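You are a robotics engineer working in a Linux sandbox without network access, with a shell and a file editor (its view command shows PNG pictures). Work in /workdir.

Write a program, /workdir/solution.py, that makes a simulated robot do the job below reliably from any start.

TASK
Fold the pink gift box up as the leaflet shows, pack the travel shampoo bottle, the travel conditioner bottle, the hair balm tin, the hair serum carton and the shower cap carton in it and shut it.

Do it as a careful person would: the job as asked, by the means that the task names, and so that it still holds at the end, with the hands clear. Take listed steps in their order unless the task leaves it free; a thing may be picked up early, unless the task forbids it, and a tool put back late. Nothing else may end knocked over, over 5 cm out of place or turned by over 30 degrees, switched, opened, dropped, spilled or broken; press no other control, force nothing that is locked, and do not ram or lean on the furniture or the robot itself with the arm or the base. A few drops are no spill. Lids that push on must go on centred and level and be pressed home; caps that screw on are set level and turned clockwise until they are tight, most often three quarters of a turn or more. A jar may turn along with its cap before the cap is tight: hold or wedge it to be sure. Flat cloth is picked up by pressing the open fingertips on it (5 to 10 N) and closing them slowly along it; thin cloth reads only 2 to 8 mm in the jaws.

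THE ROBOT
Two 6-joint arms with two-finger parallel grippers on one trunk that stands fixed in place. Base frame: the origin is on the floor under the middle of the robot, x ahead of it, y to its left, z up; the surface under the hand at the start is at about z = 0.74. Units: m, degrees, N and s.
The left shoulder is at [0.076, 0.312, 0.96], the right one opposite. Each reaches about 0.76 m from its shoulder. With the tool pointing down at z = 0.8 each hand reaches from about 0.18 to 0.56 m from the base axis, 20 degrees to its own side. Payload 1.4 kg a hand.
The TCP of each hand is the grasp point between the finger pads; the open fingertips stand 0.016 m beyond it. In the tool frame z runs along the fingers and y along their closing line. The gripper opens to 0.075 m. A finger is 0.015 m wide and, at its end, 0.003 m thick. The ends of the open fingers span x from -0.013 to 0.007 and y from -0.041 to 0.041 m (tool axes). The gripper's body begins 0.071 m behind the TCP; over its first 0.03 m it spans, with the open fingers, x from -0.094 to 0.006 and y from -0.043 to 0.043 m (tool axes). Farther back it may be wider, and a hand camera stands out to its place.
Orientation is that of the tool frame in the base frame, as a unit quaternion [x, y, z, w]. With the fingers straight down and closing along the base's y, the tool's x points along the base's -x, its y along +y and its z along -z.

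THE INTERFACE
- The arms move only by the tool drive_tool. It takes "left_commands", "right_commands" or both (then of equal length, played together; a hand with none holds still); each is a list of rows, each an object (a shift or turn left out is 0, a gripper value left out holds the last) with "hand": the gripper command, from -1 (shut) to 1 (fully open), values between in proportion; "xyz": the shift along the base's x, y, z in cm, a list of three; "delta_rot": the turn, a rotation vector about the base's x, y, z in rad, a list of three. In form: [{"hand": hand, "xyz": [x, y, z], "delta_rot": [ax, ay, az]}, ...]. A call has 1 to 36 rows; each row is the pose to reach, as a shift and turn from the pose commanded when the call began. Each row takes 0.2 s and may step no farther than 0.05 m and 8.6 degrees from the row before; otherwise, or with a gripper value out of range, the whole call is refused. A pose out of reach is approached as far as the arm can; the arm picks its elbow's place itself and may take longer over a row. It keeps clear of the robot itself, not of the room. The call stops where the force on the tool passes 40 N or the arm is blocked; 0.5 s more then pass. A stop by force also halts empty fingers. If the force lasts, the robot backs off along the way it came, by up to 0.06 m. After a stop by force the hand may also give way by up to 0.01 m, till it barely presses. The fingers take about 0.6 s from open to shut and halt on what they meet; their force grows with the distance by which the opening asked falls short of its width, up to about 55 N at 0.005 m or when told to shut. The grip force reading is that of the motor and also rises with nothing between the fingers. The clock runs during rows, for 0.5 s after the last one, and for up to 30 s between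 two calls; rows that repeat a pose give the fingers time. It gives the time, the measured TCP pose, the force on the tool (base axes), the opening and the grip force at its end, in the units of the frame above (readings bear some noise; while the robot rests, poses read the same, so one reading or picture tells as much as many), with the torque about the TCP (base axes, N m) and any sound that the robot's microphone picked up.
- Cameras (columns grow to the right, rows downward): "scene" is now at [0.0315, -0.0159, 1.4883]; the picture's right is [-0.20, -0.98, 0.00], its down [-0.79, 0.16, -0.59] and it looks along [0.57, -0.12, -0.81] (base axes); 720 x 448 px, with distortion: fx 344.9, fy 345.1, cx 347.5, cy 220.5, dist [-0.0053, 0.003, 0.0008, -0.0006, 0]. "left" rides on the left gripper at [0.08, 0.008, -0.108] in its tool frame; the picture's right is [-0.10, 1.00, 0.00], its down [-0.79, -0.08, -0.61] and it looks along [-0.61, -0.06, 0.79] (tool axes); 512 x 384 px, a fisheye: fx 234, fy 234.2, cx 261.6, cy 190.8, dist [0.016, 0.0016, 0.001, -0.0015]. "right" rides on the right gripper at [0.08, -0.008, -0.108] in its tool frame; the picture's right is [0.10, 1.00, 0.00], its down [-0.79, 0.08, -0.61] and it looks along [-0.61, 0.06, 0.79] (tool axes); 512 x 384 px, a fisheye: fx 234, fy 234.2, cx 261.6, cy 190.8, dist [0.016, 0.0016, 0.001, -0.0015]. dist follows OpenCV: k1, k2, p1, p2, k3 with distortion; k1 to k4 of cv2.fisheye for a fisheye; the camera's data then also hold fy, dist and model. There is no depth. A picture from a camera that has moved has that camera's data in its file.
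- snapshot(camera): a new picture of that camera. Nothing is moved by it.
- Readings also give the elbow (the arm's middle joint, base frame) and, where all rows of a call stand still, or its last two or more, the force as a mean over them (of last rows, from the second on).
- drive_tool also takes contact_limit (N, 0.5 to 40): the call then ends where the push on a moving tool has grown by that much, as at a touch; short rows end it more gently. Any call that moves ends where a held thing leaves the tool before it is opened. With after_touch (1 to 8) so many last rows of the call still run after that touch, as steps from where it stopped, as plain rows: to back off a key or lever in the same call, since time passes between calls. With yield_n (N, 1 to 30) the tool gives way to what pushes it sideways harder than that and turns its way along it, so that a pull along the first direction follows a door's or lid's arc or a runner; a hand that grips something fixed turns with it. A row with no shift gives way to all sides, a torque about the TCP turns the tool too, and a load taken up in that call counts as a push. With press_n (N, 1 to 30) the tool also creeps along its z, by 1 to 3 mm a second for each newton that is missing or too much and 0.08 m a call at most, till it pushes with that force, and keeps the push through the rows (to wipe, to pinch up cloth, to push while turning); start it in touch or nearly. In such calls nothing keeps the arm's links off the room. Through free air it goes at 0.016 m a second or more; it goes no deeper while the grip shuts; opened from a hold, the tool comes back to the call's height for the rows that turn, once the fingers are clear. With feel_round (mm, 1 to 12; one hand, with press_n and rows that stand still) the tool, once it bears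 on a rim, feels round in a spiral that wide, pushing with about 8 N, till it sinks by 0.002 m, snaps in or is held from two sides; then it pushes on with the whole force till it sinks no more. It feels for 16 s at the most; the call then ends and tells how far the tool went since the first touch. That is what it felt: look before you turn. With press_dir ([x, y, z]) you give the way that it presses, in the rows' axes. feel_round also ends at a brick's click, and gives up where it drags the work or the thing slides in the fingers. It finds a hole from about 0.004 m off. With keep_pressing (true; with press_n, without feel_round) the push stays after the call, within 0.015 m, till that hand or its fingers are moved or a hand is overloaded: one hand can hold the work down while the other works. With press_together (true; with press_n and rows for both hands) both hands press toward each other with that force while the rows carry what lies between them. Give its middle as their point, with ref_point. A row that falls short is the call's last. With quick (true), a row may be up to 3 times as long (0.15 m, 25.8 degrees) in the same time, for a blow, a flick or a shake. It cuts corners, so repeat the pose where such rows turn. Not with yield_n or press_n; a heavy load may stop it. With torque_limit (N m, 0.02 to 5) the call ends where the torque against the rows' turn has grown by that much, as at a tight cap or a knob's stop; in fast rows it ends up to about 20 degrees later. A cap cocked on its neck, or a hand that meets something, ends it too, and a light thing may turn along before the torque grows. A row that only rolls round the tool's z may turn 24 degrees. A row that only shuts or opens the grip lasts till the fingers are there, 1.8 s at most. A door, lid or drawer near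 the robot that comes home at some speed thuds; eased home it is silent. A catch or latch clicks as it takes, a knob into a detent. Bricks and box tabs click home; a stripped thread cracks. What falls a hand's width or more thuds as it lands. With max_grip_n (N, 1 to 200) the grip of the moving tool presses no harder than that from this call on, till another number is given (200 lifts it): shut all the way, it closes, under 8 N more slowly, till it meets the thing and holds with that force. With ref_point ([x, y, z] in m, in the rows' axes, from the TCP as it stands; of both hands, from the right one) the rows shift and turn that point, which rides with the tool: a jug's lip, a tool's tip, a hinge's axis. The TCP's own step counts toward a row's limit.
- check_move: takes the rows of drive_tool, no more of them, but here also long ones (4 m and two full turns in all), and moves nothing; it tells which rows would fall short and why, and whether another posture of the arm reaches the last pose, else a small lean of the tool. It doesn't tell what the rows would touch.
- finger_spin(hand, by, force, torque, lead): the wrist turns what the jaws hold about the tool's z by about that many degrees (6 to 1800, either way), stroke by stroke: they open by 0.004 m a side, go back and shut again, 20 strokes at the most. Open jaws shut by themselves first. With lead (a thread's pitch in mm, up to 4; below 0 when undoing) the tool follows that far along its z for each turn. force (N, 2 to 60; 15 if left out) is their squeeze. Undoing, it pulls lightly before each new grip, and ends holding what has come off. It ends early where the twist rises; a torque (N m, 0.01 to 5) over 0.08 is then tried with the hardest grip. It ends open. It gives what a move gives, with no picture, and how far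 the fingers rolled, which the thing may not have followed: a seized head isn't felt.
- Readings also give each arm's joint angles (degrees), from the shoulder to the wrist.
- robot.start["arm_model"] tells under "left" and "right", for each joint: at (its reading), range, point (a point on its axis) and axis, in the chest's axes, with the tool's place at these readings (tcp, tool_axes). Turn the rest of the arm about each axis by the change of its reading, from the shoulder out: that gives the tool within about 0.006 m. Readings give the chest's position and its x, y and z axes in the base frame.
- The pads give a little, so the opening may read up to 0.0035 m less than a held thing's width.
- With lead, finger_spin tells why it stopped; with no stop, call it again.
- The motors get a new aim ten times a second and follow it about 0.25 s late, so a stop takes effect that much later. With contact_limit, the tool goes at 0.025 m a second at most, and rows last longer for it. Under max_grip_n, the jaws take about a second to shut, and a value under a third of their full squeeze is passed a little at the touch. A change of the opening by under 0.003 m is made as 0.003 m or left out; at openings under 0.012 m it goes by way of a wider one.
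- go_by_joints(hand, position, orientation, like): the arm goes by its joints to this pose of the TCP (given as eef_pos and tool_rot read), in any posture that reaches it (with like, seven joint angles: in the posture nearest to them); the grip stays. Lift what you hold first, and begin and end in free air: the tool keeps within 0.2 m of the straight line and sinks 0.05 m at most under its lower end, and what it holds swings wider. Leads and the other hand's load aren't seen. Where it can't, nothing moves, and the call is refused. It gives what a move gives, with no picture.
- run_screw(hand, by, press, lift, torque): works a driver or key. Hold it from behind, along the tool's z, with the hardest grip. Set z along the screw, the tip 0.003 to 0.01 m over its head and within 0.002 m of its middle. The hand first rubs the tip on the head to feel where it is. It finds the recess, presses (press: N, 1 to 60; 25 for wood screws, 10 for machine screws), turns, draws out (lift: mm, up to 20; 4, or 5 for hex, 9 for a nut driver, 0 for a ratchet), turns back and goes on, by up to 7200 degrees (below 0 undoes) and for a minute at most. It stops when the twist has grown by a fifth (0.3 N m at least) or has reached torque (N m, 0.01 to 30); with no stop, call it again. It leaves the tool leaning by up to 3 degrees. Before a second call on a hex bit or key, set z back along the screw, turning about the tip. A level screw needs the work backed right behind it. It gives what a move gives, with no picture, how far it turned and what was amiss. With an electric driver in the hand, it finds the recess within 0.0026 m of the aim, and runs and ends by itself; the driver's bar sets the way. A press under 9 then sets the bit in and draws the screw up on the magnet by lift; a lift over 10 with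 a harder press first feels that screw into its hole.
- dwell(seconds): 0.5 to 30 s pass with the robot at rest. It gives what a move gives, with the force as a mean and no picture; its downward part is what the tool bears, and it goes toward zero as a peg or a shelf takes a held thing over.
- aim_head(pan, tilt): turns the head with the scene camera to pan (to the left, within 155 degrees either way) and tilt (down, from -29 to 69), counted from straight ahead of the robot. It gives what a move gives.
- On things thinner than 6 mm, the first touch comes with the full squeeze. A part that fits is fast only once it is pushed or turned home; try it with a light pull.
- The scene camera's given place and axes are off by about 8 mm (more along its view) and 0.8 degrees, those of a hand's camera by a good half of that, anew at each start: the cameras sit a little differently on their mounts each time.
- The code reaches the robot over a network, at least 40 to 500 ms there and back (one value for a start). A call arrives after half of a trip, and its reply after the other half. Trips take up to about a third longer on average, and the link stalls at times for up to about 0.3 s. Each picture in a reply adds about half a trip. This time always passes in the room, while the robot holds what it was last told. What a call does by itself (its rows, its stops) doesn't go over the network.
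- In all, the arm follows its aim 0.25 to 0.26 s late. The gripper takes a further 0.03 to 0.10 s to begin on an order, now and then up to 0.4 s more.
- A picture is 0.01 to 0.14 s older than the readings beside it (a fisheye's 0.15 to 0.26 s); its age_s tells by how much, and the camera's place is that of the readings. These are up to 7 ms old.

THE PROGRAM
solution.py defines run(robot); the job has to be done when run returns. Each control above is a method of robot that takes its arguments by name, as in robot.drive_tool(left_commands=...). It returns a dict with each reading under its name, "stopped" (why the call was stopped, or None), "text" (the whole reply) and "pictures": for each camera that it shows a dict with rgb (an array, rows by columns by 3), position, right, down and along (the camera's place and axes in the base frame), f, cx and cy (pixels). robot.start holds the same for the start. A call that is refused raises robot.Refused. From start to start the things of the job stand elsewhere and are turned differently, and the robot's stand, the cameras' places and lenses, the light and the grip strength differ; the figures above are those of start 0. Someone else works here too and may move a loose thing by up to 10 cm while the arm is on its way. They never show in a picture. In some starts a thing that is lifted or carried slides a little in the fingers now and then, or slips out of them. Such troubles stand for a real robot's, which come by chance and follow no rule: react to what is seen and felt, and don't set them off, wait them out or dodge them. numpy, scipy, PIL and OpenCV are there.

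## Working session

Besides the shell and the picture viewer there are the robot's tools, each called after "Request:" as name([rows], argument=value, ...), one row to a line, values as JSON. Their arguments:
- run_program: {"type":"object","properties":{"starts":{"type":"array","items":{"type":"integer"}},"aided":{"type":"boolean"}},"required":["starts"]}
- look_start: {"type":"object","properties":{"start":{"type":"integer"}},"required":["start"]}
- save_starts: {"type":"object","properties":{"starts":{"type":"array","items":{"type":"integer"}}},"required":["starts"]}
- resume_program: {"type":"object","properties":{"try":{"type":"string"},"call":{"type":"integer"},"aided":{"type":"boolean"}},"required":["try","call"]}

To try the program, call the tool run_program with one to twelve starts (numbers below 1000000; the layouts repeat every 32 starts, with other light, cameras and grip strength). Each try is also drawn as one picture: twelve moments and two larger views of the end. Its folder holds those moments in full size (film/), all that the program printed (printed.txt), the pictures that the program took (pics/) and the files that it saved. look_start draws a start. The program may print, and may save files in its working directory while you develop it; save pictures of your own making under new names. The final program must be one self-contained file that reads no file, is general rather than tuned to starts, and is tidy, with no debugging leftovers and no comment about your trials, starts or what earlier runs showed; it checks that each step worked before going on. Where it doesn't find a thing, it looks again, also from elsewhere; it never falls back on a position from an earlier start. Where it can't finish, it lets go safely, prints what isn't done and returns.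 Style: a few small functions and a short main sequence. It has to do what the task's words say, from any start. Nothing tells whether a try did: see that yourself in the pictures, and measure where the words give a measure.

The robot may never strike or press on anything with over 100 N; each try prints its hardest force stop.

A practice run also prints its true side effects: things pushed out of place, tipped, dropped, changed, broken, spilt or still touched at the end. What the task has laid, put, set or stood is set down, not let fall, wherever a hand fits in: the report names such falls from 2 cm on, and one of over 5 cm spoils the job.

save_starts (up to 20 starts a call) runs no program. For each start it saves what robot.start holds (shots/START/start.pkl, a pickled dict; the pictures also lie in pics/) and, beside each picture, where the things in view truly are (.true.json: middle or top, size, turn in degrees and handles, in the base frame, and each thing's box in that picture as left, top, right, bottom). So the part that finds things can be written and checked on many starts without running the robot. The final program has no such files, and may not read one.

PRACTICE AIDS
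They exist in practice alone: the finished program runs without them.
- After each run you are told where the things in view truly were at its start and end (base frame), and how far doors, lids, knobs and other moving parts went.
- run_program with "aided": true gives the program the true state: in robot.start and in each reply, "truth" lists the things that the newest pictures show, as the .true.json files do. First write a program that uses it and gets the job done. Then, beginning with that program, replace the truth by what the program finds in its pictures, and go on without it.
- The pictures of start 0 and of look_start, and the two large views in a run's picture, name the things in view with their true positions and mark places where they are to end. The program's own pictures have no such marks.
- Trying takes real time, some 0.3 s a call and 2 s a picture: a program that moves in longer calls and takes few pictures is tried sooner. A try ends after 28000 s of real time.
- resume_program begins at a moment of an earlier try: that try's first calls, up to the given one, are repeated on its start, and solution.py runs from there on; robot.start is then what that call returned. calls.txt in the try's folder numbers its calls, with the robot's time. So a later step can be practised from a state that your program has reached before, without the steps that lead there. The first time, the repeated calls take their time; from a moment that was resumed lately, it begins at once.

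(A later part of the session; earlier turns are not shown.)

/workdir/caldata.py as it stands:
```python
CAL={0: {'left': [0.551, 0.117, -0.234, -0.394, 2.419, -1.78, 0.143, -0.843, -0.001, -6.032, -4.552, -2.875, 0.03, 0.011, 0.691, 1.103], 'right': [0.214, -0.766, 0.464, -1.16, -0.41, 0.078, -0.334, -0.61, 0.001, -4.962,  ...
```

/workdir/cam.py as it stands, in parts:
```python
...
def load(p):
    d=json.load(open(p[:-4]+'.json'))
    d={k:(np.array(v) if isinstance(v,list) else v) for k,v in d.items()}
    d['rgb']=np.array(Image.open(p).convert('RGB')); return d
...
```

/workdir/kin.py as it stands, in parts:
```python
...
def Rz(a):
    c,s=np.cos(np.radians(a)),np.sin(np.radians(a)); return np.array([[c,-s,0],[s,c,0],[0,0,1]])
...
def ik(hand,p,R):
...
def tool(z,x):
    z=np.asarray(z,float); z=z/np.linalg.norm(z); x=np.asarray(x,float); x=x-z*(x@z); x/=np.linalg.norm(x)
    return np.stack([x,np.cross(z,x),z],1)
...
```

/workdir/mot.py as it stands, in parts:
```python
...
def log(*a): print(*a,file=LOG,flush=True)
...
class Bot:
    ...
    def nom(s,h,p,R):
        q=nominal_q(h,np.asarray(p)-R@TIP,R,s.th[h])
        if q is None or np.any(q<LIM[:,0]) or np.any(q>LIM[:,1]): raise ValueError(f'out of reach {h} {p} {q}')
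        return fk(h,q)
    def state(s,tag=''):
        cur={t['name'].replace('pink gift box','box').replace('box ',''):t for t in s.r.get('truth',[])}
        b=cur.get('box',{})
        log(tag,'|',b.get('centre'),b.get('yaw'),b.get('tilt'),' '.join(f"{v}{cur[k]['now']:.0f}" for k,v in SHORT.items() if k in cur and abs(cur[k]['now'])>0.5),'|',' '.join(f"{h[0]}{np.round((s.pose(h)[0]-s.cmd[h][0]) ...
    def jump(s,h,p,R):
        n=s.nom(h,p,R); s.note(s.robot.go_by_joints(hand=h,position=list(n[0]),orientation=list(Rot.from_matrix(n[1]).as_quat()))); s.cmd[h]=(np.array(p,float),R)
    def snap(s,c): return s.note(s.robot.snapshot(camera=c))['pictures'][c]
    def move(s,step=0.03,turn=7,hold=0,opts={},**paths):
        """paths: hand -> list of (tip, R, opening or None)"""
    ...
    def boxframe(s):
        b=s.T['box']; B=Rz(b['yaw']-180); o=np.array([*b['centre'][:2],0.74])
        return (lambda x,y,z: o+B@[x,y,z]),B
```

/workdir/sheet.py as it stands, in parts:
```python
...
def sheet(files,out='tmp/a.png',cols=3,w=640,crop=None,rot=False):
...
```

View /workdir/tmp/a.png

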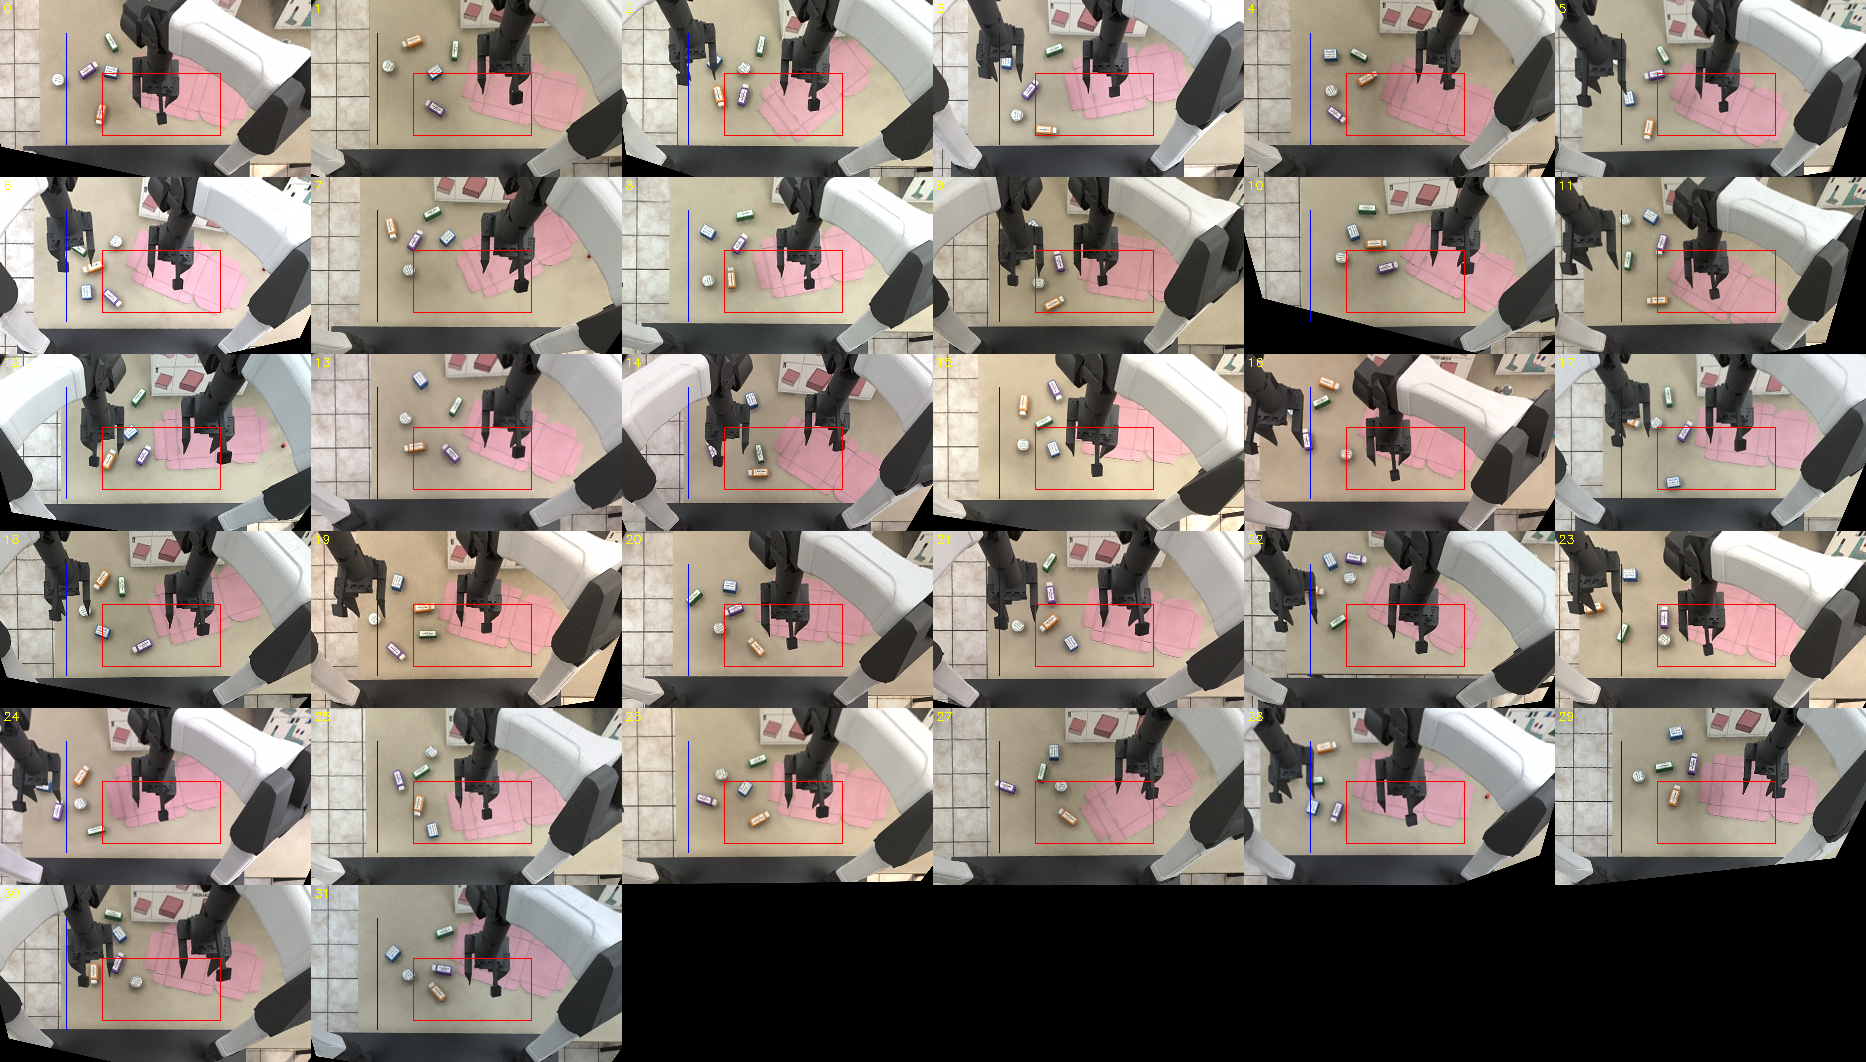

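```bash
cd /workdir; ls; cat mk show
```

```text
__pycache__
body.py
cal0.py
caldata.py
calib.py
calib2.py
cam.py
fing.py
fing2.py
kin.py
mk
mot.py
parts.py
pics
runs
sheet.py
shots
show
solution.py
start0
tab.py
tmp
#!/bin/sh
cat kin.py caldata.py mot.py body.py > solution.py && python3 -m py_compile solution.py
#!/usr/bin/env python3
import sys,re,argparse
from sheet import *
p=argparse.ArgumentParser(); p.add_argument('-r'); p.add_argument('-c'); p.add_argument('-w',type=int,default=480); p.add_argument('-n',type=int,default=4); p.add_argument('-p',default=''); p.add_argument('-q',action='store_true'); p.add_argument('-s',default=':'); p.add_argument('-x')
a=p.parse_args(); run='runs/'+a.r if a.r else last()
if not a.q:
    t=open(run+'/log.txt').read()
    if a.x=='l': t=re.sub(r'l\[.*?o[\d.]+ ','',t)
    if a.x=='r': t=re.sub(r'r\[.*?o[\d.]+ ','',t)
    print(re.sub(r' +',' ',t))
f=eval(f'pics(run,a.p)[{a.s}]')
if f: sheet(f,cols=a.n,w=a.w,rot=True,crop=eval(a.c) if a.c else None); print(len(f),'pics')
```

```bash
cd /workdir; cat kin.py caldata.py mot.py body.py
```

```text
import numpy as np
from scipy.spatial.transform import Rotation as Rot
SIDE={'left':1,'right':-1}
LIM=np.array([[-148,173],[-88,118],[14,175],[-88,88],[2,178],[-118,118]],float)
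def Rx(a):
    c,s=np.cos(np.radians(a)),np.sin(np.radians(a)); return np.array([[1,0,0],[0,c,-s],[0,s,c]])
def Ry(a):
    c,s=np.cos(np.radians(a)),np.sin(np.radians(a)); return np.array([[c,0,s],[0,1,0],[-s,0,c]])
def Rz(a):
    c,s=np.cos(np.radians(a)),np.sin(np.radians(a)); return np.array([[c,-s,0],[s,c,0],[0,0,1]])
def Rv(v): return Rot.from_rotvec(v,degrees=True).as_matrix()
def fk(hand,q,links=False):
    s=SIDE[hand]; q=np.asarray(q,float)
    if len(q)==7: q=np.delete(q,2)
    H=Rz(-s*q[0])
    sh=np.array([0.06,0.3*s,0.96])+H[:,0]*0.02
    el=sh+H@Ry(q[1])[:,2]*0.264
    w=el+H@Ry(q[1]+q[2]-13.76)[:,2]*0.2523
    C=H@Ry(q[1]+q[2]+q[3]); p6=w+C[:,2]*0.074
    R=C@Rx(-s*(q[4]-90))@Rz(-s*q[5]); p=p6+R@[0.044,0,0.1662]
    return (p,R,[sh,el,w,p6]) if links else (p,R)
def ik(hand,p,R):
    s=SIDE[hand]; d=np.asarray(p)-R@[0.044,0,0.1662]-[0.06,0.3*s,0.96]
    h=np.degrees(np.arctan2(d[1],d[0])); M=Rz(-h)@R
    c,w,r=np.degrees([np.arctan2(M[0,2],M[2,2]),-np.arcsin(np.clip(M[1,2],-1,1)),np.arctan2(M[1,0],M[1,1])]); c%=360
    x=np.hypot(d[0],d[1])-0.02-0.074*np.sin(np.radians(c)); z=d[2]-0.074*np.cos(np.radians(c))
    k=(x*x+z*z-0.264**2-0.2523**2)/(2*0.264*0.2523)
    if abs(k)>1: return None
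    e=np.arccos(k); a=np.degrees(np.arctan2(x,z)-np.arctan2(0.2523*np.sin(e),0.264+0.2523*k)); b=np.degrees(e)+13.76
    return np.array([-s*h,a,b,c-a-b,90-s*w,-s*r])
def margin(hand,p,R):
    q=ik(hand,p,R)
    return -99 if q is None else float(np.min(np.minimum(q-LIM[:,0],LIM[:,1]-q)))
def tool(z,x):
    z=np.asarray(z,float); z=z/np.linalg.norm(z); x=np.asarray(x,float); x=x-z*(x@z); x/=np.linalg.norm(x)
    return np.stack([x,np.cross(z,x),z],1)
def skew(h,q,th):
    p,R,(sh,el,w,p6)=fk(h,q,True); H=Rz(-SIDE[h]*q[0]); g=p6+R[:,2]*0.08
    r=lambda a,b:(a-b)@H[:,0]
    t=np.array([0,(r(el,sh)*17+r(w,sh)*21+r(g,sh)*10)-9,r(w,el)*21+r(g,el)*10-4.7,r(g,w)*10,np.cross(g-p6,[0,0,-7])@(H@Ry(q[1]+q[2]+q[3]))[:,0]*-SIDE[h],0])
    return th[:6]+t*np.r_[0,th[12:16],0]
def true_pose(h,q,th):
    p,R=fk(h,q+skew(h,q,th)); o=np.array([.06,.3*SIDE[h],.96]); Q=Rv(th[6:9])
    return o+Q@(p-o)+th[9:12]/1000,Q@R
def nominal_q(h,p,R,th):
    o=np.array([.06,.3*SIDE[h],.96]); Q=Rv(th[6:9]); q=ik(h,o+Q.T@(p-o-th[9:12]/1000),Q.T@R)
    return None if q is None else q-skew(h,q-th[:6],th)
CAL={0: {'left': [0.551, 0.117, -0.234, -0.394, 2.419, -1.78, 0.143, -0.843, -0.001, -6.032, -4.552, -2.875, 0.03, 0.011, 0.691, 1.103], 'right': [0.214, -0.766, 0.464, -1.16, -0.41, 0.078, -0.334, -0.61, 0.001, -4.962, -1.098, -3.602, 0.071, -0.058, 0.692, 1.646]}, 3: {'left': [-0.363, 1.606, -0.678, 5.083, -0.867, -1.801, 0.221, -0.73, 0.001, 18.743, 3.52, -0.092, 0.026, -0.135, 0.927, -0.156], 'right': [-0.198, -0.611, -0.024, 5.434, -0.492, 0.586, 0.103, -2.201, -0.0, 11.766, -0.531, -17.821, 0.194, -0.428, 1.21, 1.181]}}
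TIP=np.array([0,0,0.016])
LOG=open('log.txt','w')
def log(*a): print(*a,file=LOG,flush=True)
np.set_printoptions(precision=4,suppress=True,linewidth=200)
SHORT={'right side':'RS','left side':'LS','right front ear':'RF','left front ear':'LF','right back ear':'RB','left back ear':'LB','front wall':'FW','wall top':'WT','inner wall':'IW','back wall':'BW','lid':'LID','right lid wing':'RW','left lid wing':'LW','lid flap':'FL'}
class Bot:
    def __init__(s,robot,cal):
        s.th={h:np.array(cal[h]) for h in SIDE}; s.robot=robot; s.r=robot.start; s.cmd={h:s.pose(h) for h in SIDE}; s.T={}; s.note(s.r)
    def note(s,r):
        s.r={**s.r,**r}
        for t in r.get('truth',[]): s.T[t['name'].replace('pink gift box','box').replace('box ','')]=t
        return r
    def pose(s,h):
        p,R=true_pose(h,ik(h,s.r[h+'_eef_pos'],Rot.from_quat(s.r[h+'_tool_rot']).as_matrix()),s.th[h]); return p+R@TIP,R
    def nom(s,h,p,R):
        q=nominal_q(h,np.asarray(p)-R@TIP,R,s.th[h])
        if q is None or np.any(q<LIM[:,0]) or np.any(q>LIM[:,1]): raise ValueError(f'out of reach {h} {p} {q}')
        return fk(h,q)
    def state(s,tag=''):
        cur={t['name'].replace('pink gift box','box').replace('box ',''):t for t in s.r.get('truth',[])}
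        b=cur.get('box',{})
        log(tag,'|',b.get('centre'),b.get('yaw'),b.get('tilt'),' '.join(f"{v}{cur[k]['now']:.0f}" for k,v in SHORT.items() if k in cur and abs(cur[k]['now'])>0.5),'|',' '.join(f"{h[0]}{np.round((s.pose(h)[0]-s.cmd[h][0])*1000,1)} F{s.r[h+'_contact_force']} o{s.r[h+'_opening']*1000:.1f}" for h in SIDE),s.r['stopped'] or '',[l for l in s.r['text'].split('\n') if 'sound' in l or 'heard' in l] or '')
    def jump(s,h,p,R):
        n=s.nom(h,p,R); s.note(s.robot.go_by_joints(hand=h,position=list(n[0]),orientation=list(Rot.from_matrix(n[1]).as_quat()))); s.cmd[h]=(np.array(p,float),R)
    def snap(s,c): return s.note(s.robot.snapshot(camera=c))['pictures'][c]
    def move(s,step=0.03,turn=7,hold=0,opts={},**paths):
        """paths: hand -> list of (tip, R, opening or None)"""
        n=max(len(v) for v in paths.values()); rows={h:[] for h in paths}; prev={h:s.cmd[h] for h in paths}
        for i in range(n):
            W={h:v[min(i,len(v)-1)] for h,v in paths.items()}
            W={h:(np.asarray(prev[h][0] if w[0] is None else w[0],float),prev[h][1] if w[1] is None else w[1],w[2] if len(w)>2 else None) for h,w in W.items()}
            rv={h:Rot.from_matrix(W[h][1]@prev[h][1].T).as_rotvec() for h in W}
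            k=int(max(max(np.ceil(np.linalg.norm(W[h][0]-prev[h][0])/step-1e-6),np.ceil(np.degrees(np.linalg.norm(rv[h]))/turn-1e-6),1) for h in W))
            for h in W:
                for j in range(1,k+1): rows[h].append((prev[h][0]+(W[h][0]-prev[h][0])*j/k,Rot.from_rotvec(rv[h]*j/k).as_matrix()@prev[h][1],W[h][2]))
                prev[h]=W[h][:2]
        for h in rows: rows[h]+=[rows[h][-1]]*hold
        for a in range(0,len(rows[h]),36):
            args={}
            for h in rows:
                p0,R0=s.nom(h,*s.cmd[h]); args[h+'_commands']=[]
                for p,R,g in rows[h][a:a+36]:
                    n=s.nom(h,p,R); row={'xyz':list(100*(n[0]-p0)),'delta_rot':list(Rot.from_matrix(n[1]@R0.T).as_rotvec())}
                    if g is not None: row['hand']=float(np.clip(g/0.0375-1,-1,1))
                    args[h+'_commands'].append(row)
                s.cmd[h]=(p,R)
            s.note(s.robot.drive_tool(**args,**opts))
            if s.r['stopped']:
                for h in rows: s.cmd[h]=s.pose(h)
                return False
        return True
    def boxframe(s):
        b=s.T['box']; B=Rz(b['yaw']-180); o=np.array([*b['centre'][:2],0.74])
        return (lambda x,y,z: o+B@[x,y,z]),B
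def run(robot):
    b=Bot(robot,CAL[0]); P,B=b.boxframe()
    robot.aim_head(pan=-10,tilt=55)
    R0=B@tool([0,0,-1],[0,-1,0])
    def at(x,z,tilt,op,y=0):
        R=B@Ry(tilt)@B.T@R0; return (P(x,y,z)-(B@Ry(tilt))[:,0]*op/2,R)
    X=-0.071; t0=-2.2; Z=-0.036
    b.move(right=[(*at(X,0.05,t0,0.075),0.075)])
    b.snap('right')
    b.move(right=[at(X,0.006,t0,0.075)],step=0.01); b.state('above')
    b.move(right=[at(X,Z,t0,0.075)],step=0.008,hold=1); b.state('press'); log(Rot.from_matrix(B.T@b.pose('right')[1]@R0.T@B).as_rotvec(degrees=True))
    b.snap('right')
    b.move(right=[(*at(X,Z,t0,0.070),0.0)],hold=1,opts=dict(max_grip_n=11)); b.state('squeeze'); log(Rot.from_matrix(B.T@b.pose('right')[1]@R0.T@B).as_rotvec(degrees=True))
    for t in [2,5,8,11,14,18,22,26,30]:
        b.move(right=[at(X,Z,t,b.r['right_opening'])],turn=8); b.state(f"tilt {t} {b.r['right_grasp_force']} {b.r['time']}")
        if t in(5,11,30): b.snap('right')
        if b.r['right_opening']<0.05: break
    b.move(right=[(*at(X,Z,t,0.075),0.075)],hold=2); b.state('open')
    b.snap('right')
    b.move(right=[(None,None)],hold=10); b.state('free')
```

View /workdir/start0/pics/000_scene.png

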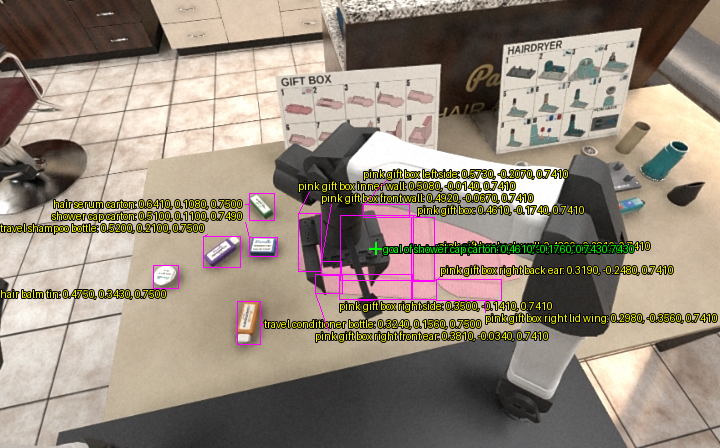

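```bash
cd /workdir; ls runs runs/016* tmp pics | head -120; cat calib.py | head -80; cat cam.py; cat sheet.py; python3 - <<'E'
import json
d=json.load(open('shots/0/pics/000_scene.true.json')) if False else None
import glob
print(glob.glob('shots/0/*'),glob.glob('shots/0/pics/*'))
E
```

```text
pics:

runs:
002_start1
004_start0
005_start0
006_start0
007_start0
008_start0
009_start0
009_start3
010_start0
011_start0
012_start0
013_start0
014_start0
015_start0
016_start0

runs/016_start0:
calls.txt
film
film.png
log.txt
pics
printed.txt
solution.py

tmp:
a.png
b.png
fits.pkl
sheet0.png
sheet1.png
import pickle,numpy as np,cv2,sys
from scipy.optimize import least_squares
from scipy.ndimage import map_coordinates,gaussian_filter1d
from kin import *
from cam import *
np.set_printoptions(precision=4,suppress=True,linewidth=200)
V0=np.array([[0,.189],[.035,.189],[.035,.191],[.07,.191],[.07,.189],[.087,.189],[.087,.1425],[.0945,.142],[.130,.142],[.139,.125],[.139,.0833],[.141,.0833],[.141,-.0833],[.139,-.0833],[.139,-.121],[.128,-.138],[.094,-.138],
 [.0885,-.141],[.105,-.150],[.119,-.166],[.128,-.186],[.128,-.274],[.0885,-.287],[.0865,-.2985],[.081,-.2985],[.07,-.338],[0,-.338]])
USE=[0,2,4,5,7,8,9,11,13,14,15,17,18,19,20,21,24,25]
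CRE=[((.0915,.08),(.0915,-.08)),((.08,.0867),(0,.0867)),((.08,-.0866),(0,-.0866)),((.08,-.1356),(0,-.1356)),((.0873,-.15),(.0873,-.28)),((.07,-.2985),(0,-.2985)),((.1,.0833),(.135,.0833)),((.1,-.0833),(.135,-.0833))]
def samples(V):
    P=[];N=[];I=[]
    for k,(a,b) in enumerate([(V[i],V[i+1]) for i in USE]+[np.array(c) for c in CRE]):
        L=np.linalg.norm(b-a); d=(b-a)/L; n=np.array([-d[1],d[0]])
        for t in np.linspace(.003,L-.003,max(2,int(L/.005))):
            for s in (1,-1): P.append((a+d*t)*[s,1]);N.append(n*[s,1]);I.append(k)
    return np.c_[P,np.zeros(len(P))],np.c_[N,np.zeros(len(P))],np.array(I)
def moved(c,x):
    R=Rot.from_rotvec(x[3:]).as_matrix(); d=dict(c); d['position']=c['position']+x[:3]
    for k in('right','down','along'): d[k]=R@c[k]
    return d
TH=0.0028
def fit(c,o,B,V,rs=(40,25,12,6,4,4)):
    im=c['rgb'].astype(float); M=cv2.GaussianBlur(im[...,0]+im[...,2]-2*im[...,1],(0,0),.7); L=cv2.GaussianBlur(im.mean(2),(0,0),.7); x=np.zeros(6)
    P,N,I=samples(V); cre=I>=len(USE)
    for r in rs:
        cc=moved(c,x); W=o+P@B.T; Nw=N@B.T
        facing=(((cc['position']-W)*Nw).sum(1)>0)&~cre
        W=W+np.outer(~facing,[0,0,TH])
        u=project(cc,W); tn=project(cc,W+np.cross(Nw,[0,0,1])*1e-3)-u; n=np.c_[-tn[:,1],tn[:,0]]; n/=np.linalg.norm(n,axis=1)[:,None]
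        g=((project(cc,W+Nw*1e-3)-u)*n).sum(1); n*=np.sign(g)[:,None]; g=abs(g)
        s=np.arange(-r-4,r+4.01,.25); Q=u[:,None]+s[None,:,None]*n[:,None]
        m=map_coordinates(M,[Q[...,1],Q[...,0]],order=1); l=map_coordinates(L,[Q[...,1],Q[...,0]],order=1)
        lo=np.minimum(l[:,:-32],l[:,32:])>0.45*np.median(L[M>35])
        e=-gaussian_filter1d(m,4,order=1,axis=1)[:,16:-16]*4*lo
        e2=gaussian_filter1d(l,6,order=2,axis=1)[:,16:-16]*16*lo*(m[:,16:-16]>25)*12
        e[cre]=e2[cre] if r<10 else 0
        k=e.argmax(1); ok=(e.max(1)>6)&(k>0)&(k<e.shape[1]-1)&(np.hypot(u[:,0]-c['cx'],u[:,1]-c['cy'])<250)&(u[:,1]>5)&(u[:,1]<290)
        T=u+n*s[16:-16][k][:,None]
        f=lambda y:((project(moved(c,y),W[ok])-T[ok])*n[ok]).sum(1)
        x=least_squares(lambda y:np.r_[f(y),y[:3]/.02,y[3:]/.1],x,loss='cauchy',f_scale=r/6).x
    res=f(x)
    return x,dict(I=I[ok],P=P[ok],res=-res/g[ok],px=res,g=g[ok],facing=facing[ok],W=W[ok],cp=cc['position'])
def frame(T):
    b=T['box']; a=np.array(T['lid flap']['pivot'])-T['inner wall']['pivot'] if 'lid flap' in T else np.array(T['back wall']['pivot'])-T['inner wall']['pivot']
    return np.array([*b['centre'][:2],.74]),Rz(np.degrees(np.arctan2(-a[1],-a[0]))-90)
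if __name__=='__main__':
    out=[];allr=[]
    for run in ['009_start0','009_start3']:
        D,T=pickle.load(open(f'runs/{run}/data.pkl','rb')); o,B=frame(T)
        for h,c,r in D[2:]:
            x,i=fit(c,o,B,V0); out.append((run,h,moved(c,x),c,r,o,B,x,i)); allr.append(i)
            print(h,(x[:3]*1000).round(1),np.degrees(x[3:]).round(1),len(i['I']),np.median(abs(i['px'])).round(2))
    pickle.dump(out,open('tmp/fits.pkl','wb'))
import numpy as np, json, cv2
from PIL import Image
def load(p):
    d=json.load(open(p[:-4]+'.json'))
    d={k:(np.array(v) if isinstance(v,list) else v) for k,v in d.items()}
    d['rgb']=np.array(Image.open(p).convert('RGB')); return d
def project(c,P):
    P=np.asarray(P,float)-c['position']
    x,y,z=P@c['right'],P@c['down'],P@c['along']; k=c['dist']
    if c['model']=='fisheye':
        r=np.hypot(x,y)+1e-12; t=np.arctan2(r,z)
        s=t*(1+k[0]*t**2+k[1]*t**4+k[2]*t**6+k[3]*t**8)/r
        u,v=x*s,y*s
    else:
        x,y=x/z,y/z; r2=x*x+y*y; s=1+k[0]*r2+k[1]*r2**2+k[4]*r2**3
        u=x*s+2*k[2]*x*y+k[3]*(r2+2*x*x); v=y*s+k[2]*(r2+2*y*y)+2*k[3]*x*y
    return np.stack([u*c['f']+c['cx'],v*c['fy']+c['cy']],-1)
def rectify(c,o,ex,ey,w,h,res):
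    u,v=np.meshgrid(np.arange(int(w/res))*res,np.arange(int(h/res))*res)
    P=np.asarray(o)+u[...,None]*np.asarray(ex)+v[...,None]*np.asarray(ey)
    m=project(c,P).astype(np.float32)
    return cv2.remap(c['rgb'],m[...,0],m[...,1],cv2.INTER_CUBIC)
import sys,glob
from PIL import Image, ImageDraw
def sheet(files,out='tmp/a.png',cols=3,w=640,crop=None,rot=False):
    ims=[]
    for f in files:
        im=Image.open(f).convert('RGB')
        if rot and 'scene' not in f and 'film' not in f: im=im.rotate(180)
        if crop: im=im.crop(crop)
        im=im.resize((w,int(w*im.height/im.width)),Image.LANCZOS)
        ImageDraw.Draw(im).text((3,3),f.split('/')[-1],fill=(255,255,0)); ims.append(im)
    h=max(i.height for i in ims); S=Image.new('RGB',(w*min(cols,len(ims)),h*((len(ims)+cols-1)//cols)))
    for k,i in enumerate(ims): S.paste(i,(w*(k%cols),h*(k//cols)))
    S.save(out)
def last(): return sorted(glob.glob('runs/*'),key=lambda s:int(s.split('/')[1].split('_')[0]))[-1]
def pics(run=None,pat=''): return [f for f in sorted(glob.glob((run or last())+'/pics/*.png')) if pat in f and '/000_' not in f]
['shots/0/start.pkl', 'shots/0/pics'] ['shots/0/pics/000_scene.png', 'shots/0/pics/000_left.json', 'shots/0/pics/000_left.png', 'shots/0/pics/000_scene.json', 'shots/0/pics/000_scene.true.json', 'shots/0/pics/000_right.true.json', 'shots/0/pics/000_right.png', 'shots/0/pics/000_left.true.json', 'shots/0/pics/000_right.json']
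```

```bash
cd /workdir; python3 - <<'E'
import json
d=json.load(open('shots/0/pics/000_scene.true.json'))
for t in (d if isinstance(d,list) else d['things']):
    if 'box' in t['name'] or 'carton' in t['name']: print({k:v for k,v in t.items() if k!='box'})
E
ls runs/004_start0/pics runs/005_start0/pics runs/002_start1/pics| head -60
```

```text
{'name': 'pink gift box', 'centre': [0.461, -0.174, 0.741], 'size': [0.183, 0.173, 0.003], 'yaw': 164.0, 'tilt': 0, 'foot_top_z': [0.74, 0.743]}
{'name': 'pink gift box inside', 'top': [0.461, -0.176, 0.743], 'size': [0.156, 0.136], 'yaw': 164.0}
{'name': 'hair serum carton', 'centre': [0.641, 0.108, 0.75], 'size': [0.078, 0.026, 0.021], 'yaw': 29.0, 'tilt': 0, 'foot_top_z': [0.74, 0.761]}
{'name': 'shower cap carton', 'centre': [0.51, 0.11, 0.749], 'size': [0.06, 0.042, 0.019], 'yaw': -103.0, 'tilt': 0, 'foot_top_z': [0.74, 0.759]}
{'name': 'pink gift box right side', 'centre': [0.35, -0.141, 0.741], 'moves': 'turns', 'axis': [0.28, 0.96, 0.0], 'pivot': [0.373, -0.148, 0.741], 'now': 0.0, 'shut_open': [90.0, 0.0]}
{'name': 'pink gift box right front ear', 'centre': [0.381, -0.034, 0.741], 'handles': [[0.392, -0.013, 0.741]], 'moves': 'turns', 'axis': [0.96, -0.28, 0.0], 'pivot': [0.373, -0.061, 0.741], 'now': -0.0, 'shut_open': [90.0, 0.0]}
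{'name': 'pink gift box right back ear', 'centre': [0.319, -0.248, 0.741], 'handles': [[0.317, -0.269, 0.741]], 'moves': 'turns', 'axis': [-0.96, 0.28, 0.0], 'pivot': [0.326, -0.221, 0.741], 'now': 0.0, 'shut_open': [90.0, 0.0]}
{'name': 'pink gift box front wall', 'centre': [0.492, -0.067, 0.741], 'moves': 'turns', 'axis': [0.96, -0.28, 0.0], 'pivot': [0.486, -0.091, 0.741], 'now': -0.0, 'shut_open': [90.0, 0.0]}
{'name': 'pink gift box wall top', 'centre': [0.5, -0.04, 0.741], 'moves': 'turns', 'axis': [0.96, -0.28, 0.0], 'pivot': [0.499, -0.044, 0.741], 'now': -0.0, 'shut_open': [90.0, 0.0]}
{'name': 'pink gift box inner wall', 'centre': [0.508, -0.014, 0.741], 'handles': [[0.512, 0.001, 0.741]], 'moves': 'turns', 'axis': [0.96, -0.28, 0.0], 'pivot': [0.501, -0.037, 0.741], 'now': 0.0, 'shut_open': [90.0, 0.0]}
{'name': 'pink gift box back wall', 'centre': [0.43, -0.281, 0.741], 'moves': 'turns', 'axis': [-0.96, 0.28, 0.0], 'pivot': [0.437, -0.257, 0.741], 'now': -0.0, 'shut_open': [90.0, 0.0]}
{'name': 'pink gift box right lid wing', 'centre': [0.298, -0.356, 0.741], 'handles': [[0.281, -0.363, 0.741]], 'moves': 'turns', 'axis': [0.28, 0.96, 0.0], 'pivot': [0.317, -0.358, 0.741], 'now': 0.0, 'shut_open': [90.0, 0.0]}
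{'name': 'pink gift box left side', 'centre': [0.573, -0.207, 0.741], 'moves': 'turns', 'axis': [-0.28, -0.96, 0.0], 'pivot': [0.549, -0.2, 0.741], 'now': 0.0, 'shut_open': [90.0, 0.0]}
runs/002_start1/pics:
000_left.json
000_left.png
000_right.json
000_right.png
000_scene.json
000_scene.png

runs/004_start0/pics:
000_left.json
000_left.png
000_right.json
000_right.png
000_scene.json
000_scene.png
003_scene.json
003_scene.png
006_right.json
006_right.png
008_right.json
008_right.png
010_right.json
010_right.png

runs/005_start0/pics:
000_left.json
000_left.png
000_right.json
000_right.png
000_scene.json
000_scene.png
006_right.json
006_right.png
008_right.json
008_right.png
011_right.json
011_right.png
013_right.json
013_right.png
017_right.json
017_right.png
019_right.json
019_right.png
022_right.json
022_right.png
```

```bash
cd /workdir; python3 - <<'E'
from PIL import Image
import glob
ims=[Image.open(f) for f in sorted(glob.glob('runs/004_start0/pics/*.png'))[3:]]
W=Image.new('RGB',(1536,768+0))
for i,im in enumerate(ims): W.paste(im.resize((768,384)) if False else im,( (i%3)*512 if i else 0,0 if i<1 else 384)) if False else None
from sheet import *
sheet(sorted(glob.glob('runs/004_start0/pics/*.png'))[3:],cols=2,w=700,rot=False)
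E
```

```text
(no output)
```

View /workdir/tmp/a.png

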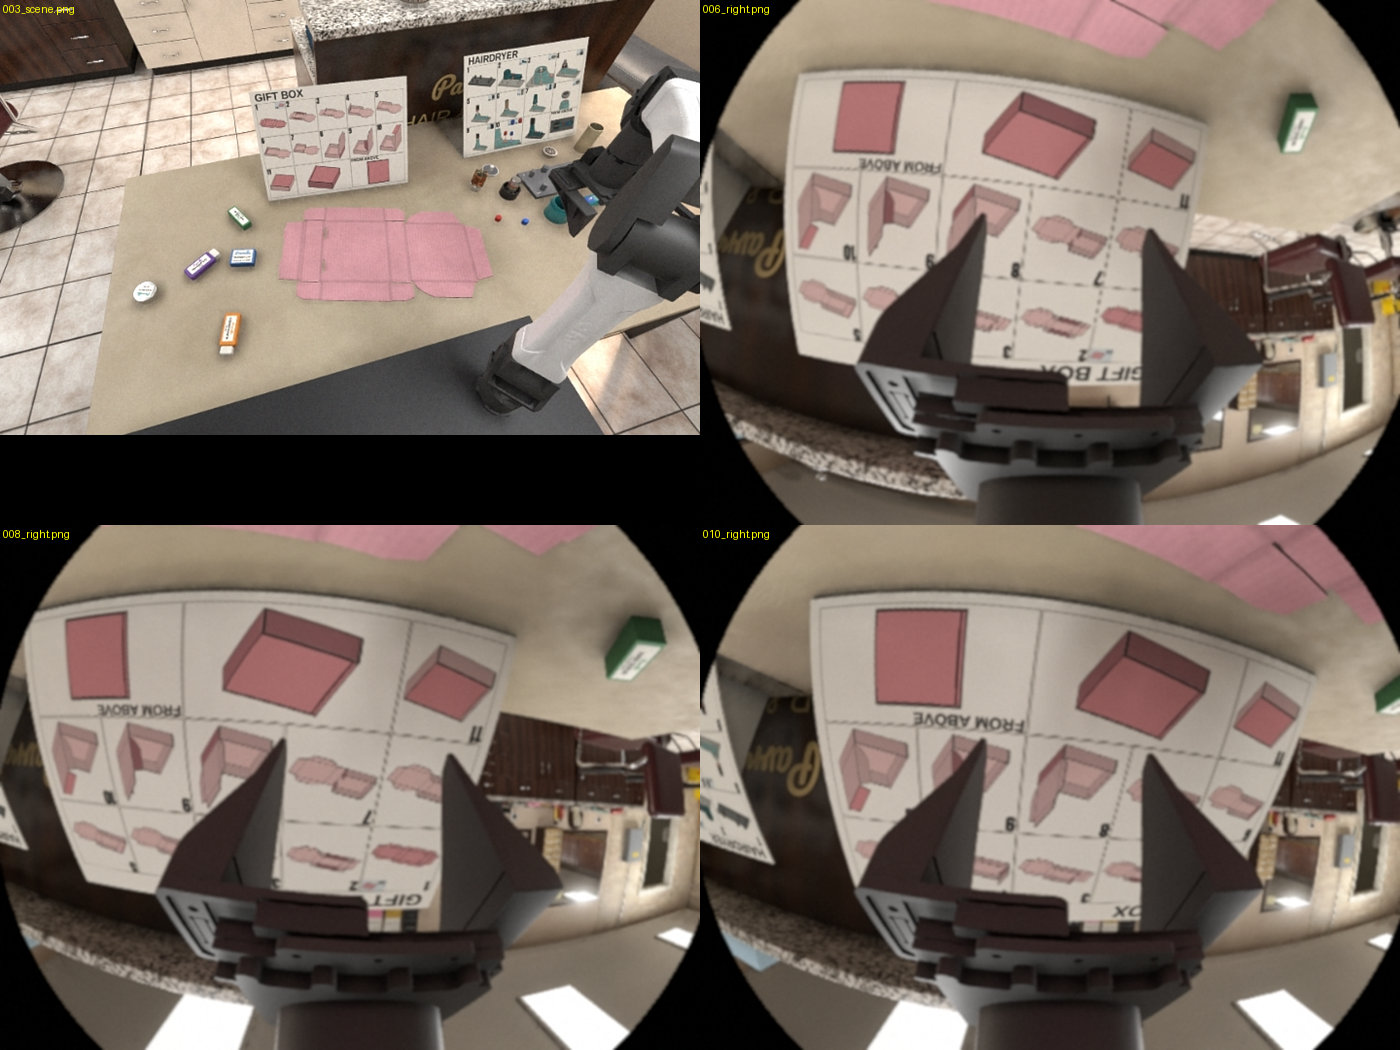

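```bash
cd /workdir; cat > body.py <<'E'
import pickle,time
def run(robot):
    b=Bot(robot,CAL[0]); P,B=b.boxframe(); D=[]
    def rec(h,tag):
        n=b.nom(h,*b.cmd[h]); q=ik(h,b.r[h+'_eef_pos'],Rot.from_quat(b.r[h+'_tool_rot']).as_matrix())
        D.append((h,tag,ik(h,*n),q,b.r[h+'_contact_force'],b.r[h+'_torque'],b.r['time'],time.time()))
        log(tag,(ik(h,*n)-q).round(2),b.r[h+'_contact_force'],b.r[h+'_torque'])
    h='left'
    for p,R in [([.36,.27,.74],tool([0,0,-1],[1,0,0])),([.36,.27,.74],tool([.4,-.3,-1],[-1,0,0])),([.27,.25,.74],tool([0,.3,-1],[-1,0,0]))]:
        p=np.array(p)
        try:
            b.jump(h,p+[0,0,.1],R)
        except Exception as e:
            log(e); continue
        b.move(left=[(p+[0,0,.01],R,0)],hold=3); rec(h,'free')
        for d in [(0,0,-10),(0,0,-25),(0,0,-40),(12,0,-40),(-12,0,-40),(0,12,-40),(0,-12,-40),(0,0,-40),(0,0,-20),(0,0,20)]:
            b.move(left=[(p+np.array(d)/1000,R)],step=.01,hold=3); rec(h,d)
        b.move(left=[(p+[0,0,.15],R)])
    pickle.dump(D,open('k.pkl','wb'))
    robot.aim_head(pan=-10,tilt=55)
    R0=B@tool([0,0,-1],[-1,0,0])
    b.move(right=[(P(0,-.07,.05),R0,.075)]); b.snap('right')
    b.move(right=[(P(0,-.07,.005),R0)],step=.01); b.state('above')
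    b.move(right=[(P(0,-.07,-.02),R0)],step=.01,hold=2); b.state('press')
    p0=P(0,-.07,-.02)
    for i in range(1,7):
        b.move(right=[(p0+np.array([-.09,-.04,0])*i/6,Rz(45*i/6)@R0)],step=.005,hold=2); b.state(f'drag{i}')
    b.move(right=[(b.cmd['right'][0]+[0,0,.1],None)]); b.state('up')
    b.snap('scene')
E
./mk
```

```text
(no output)
```

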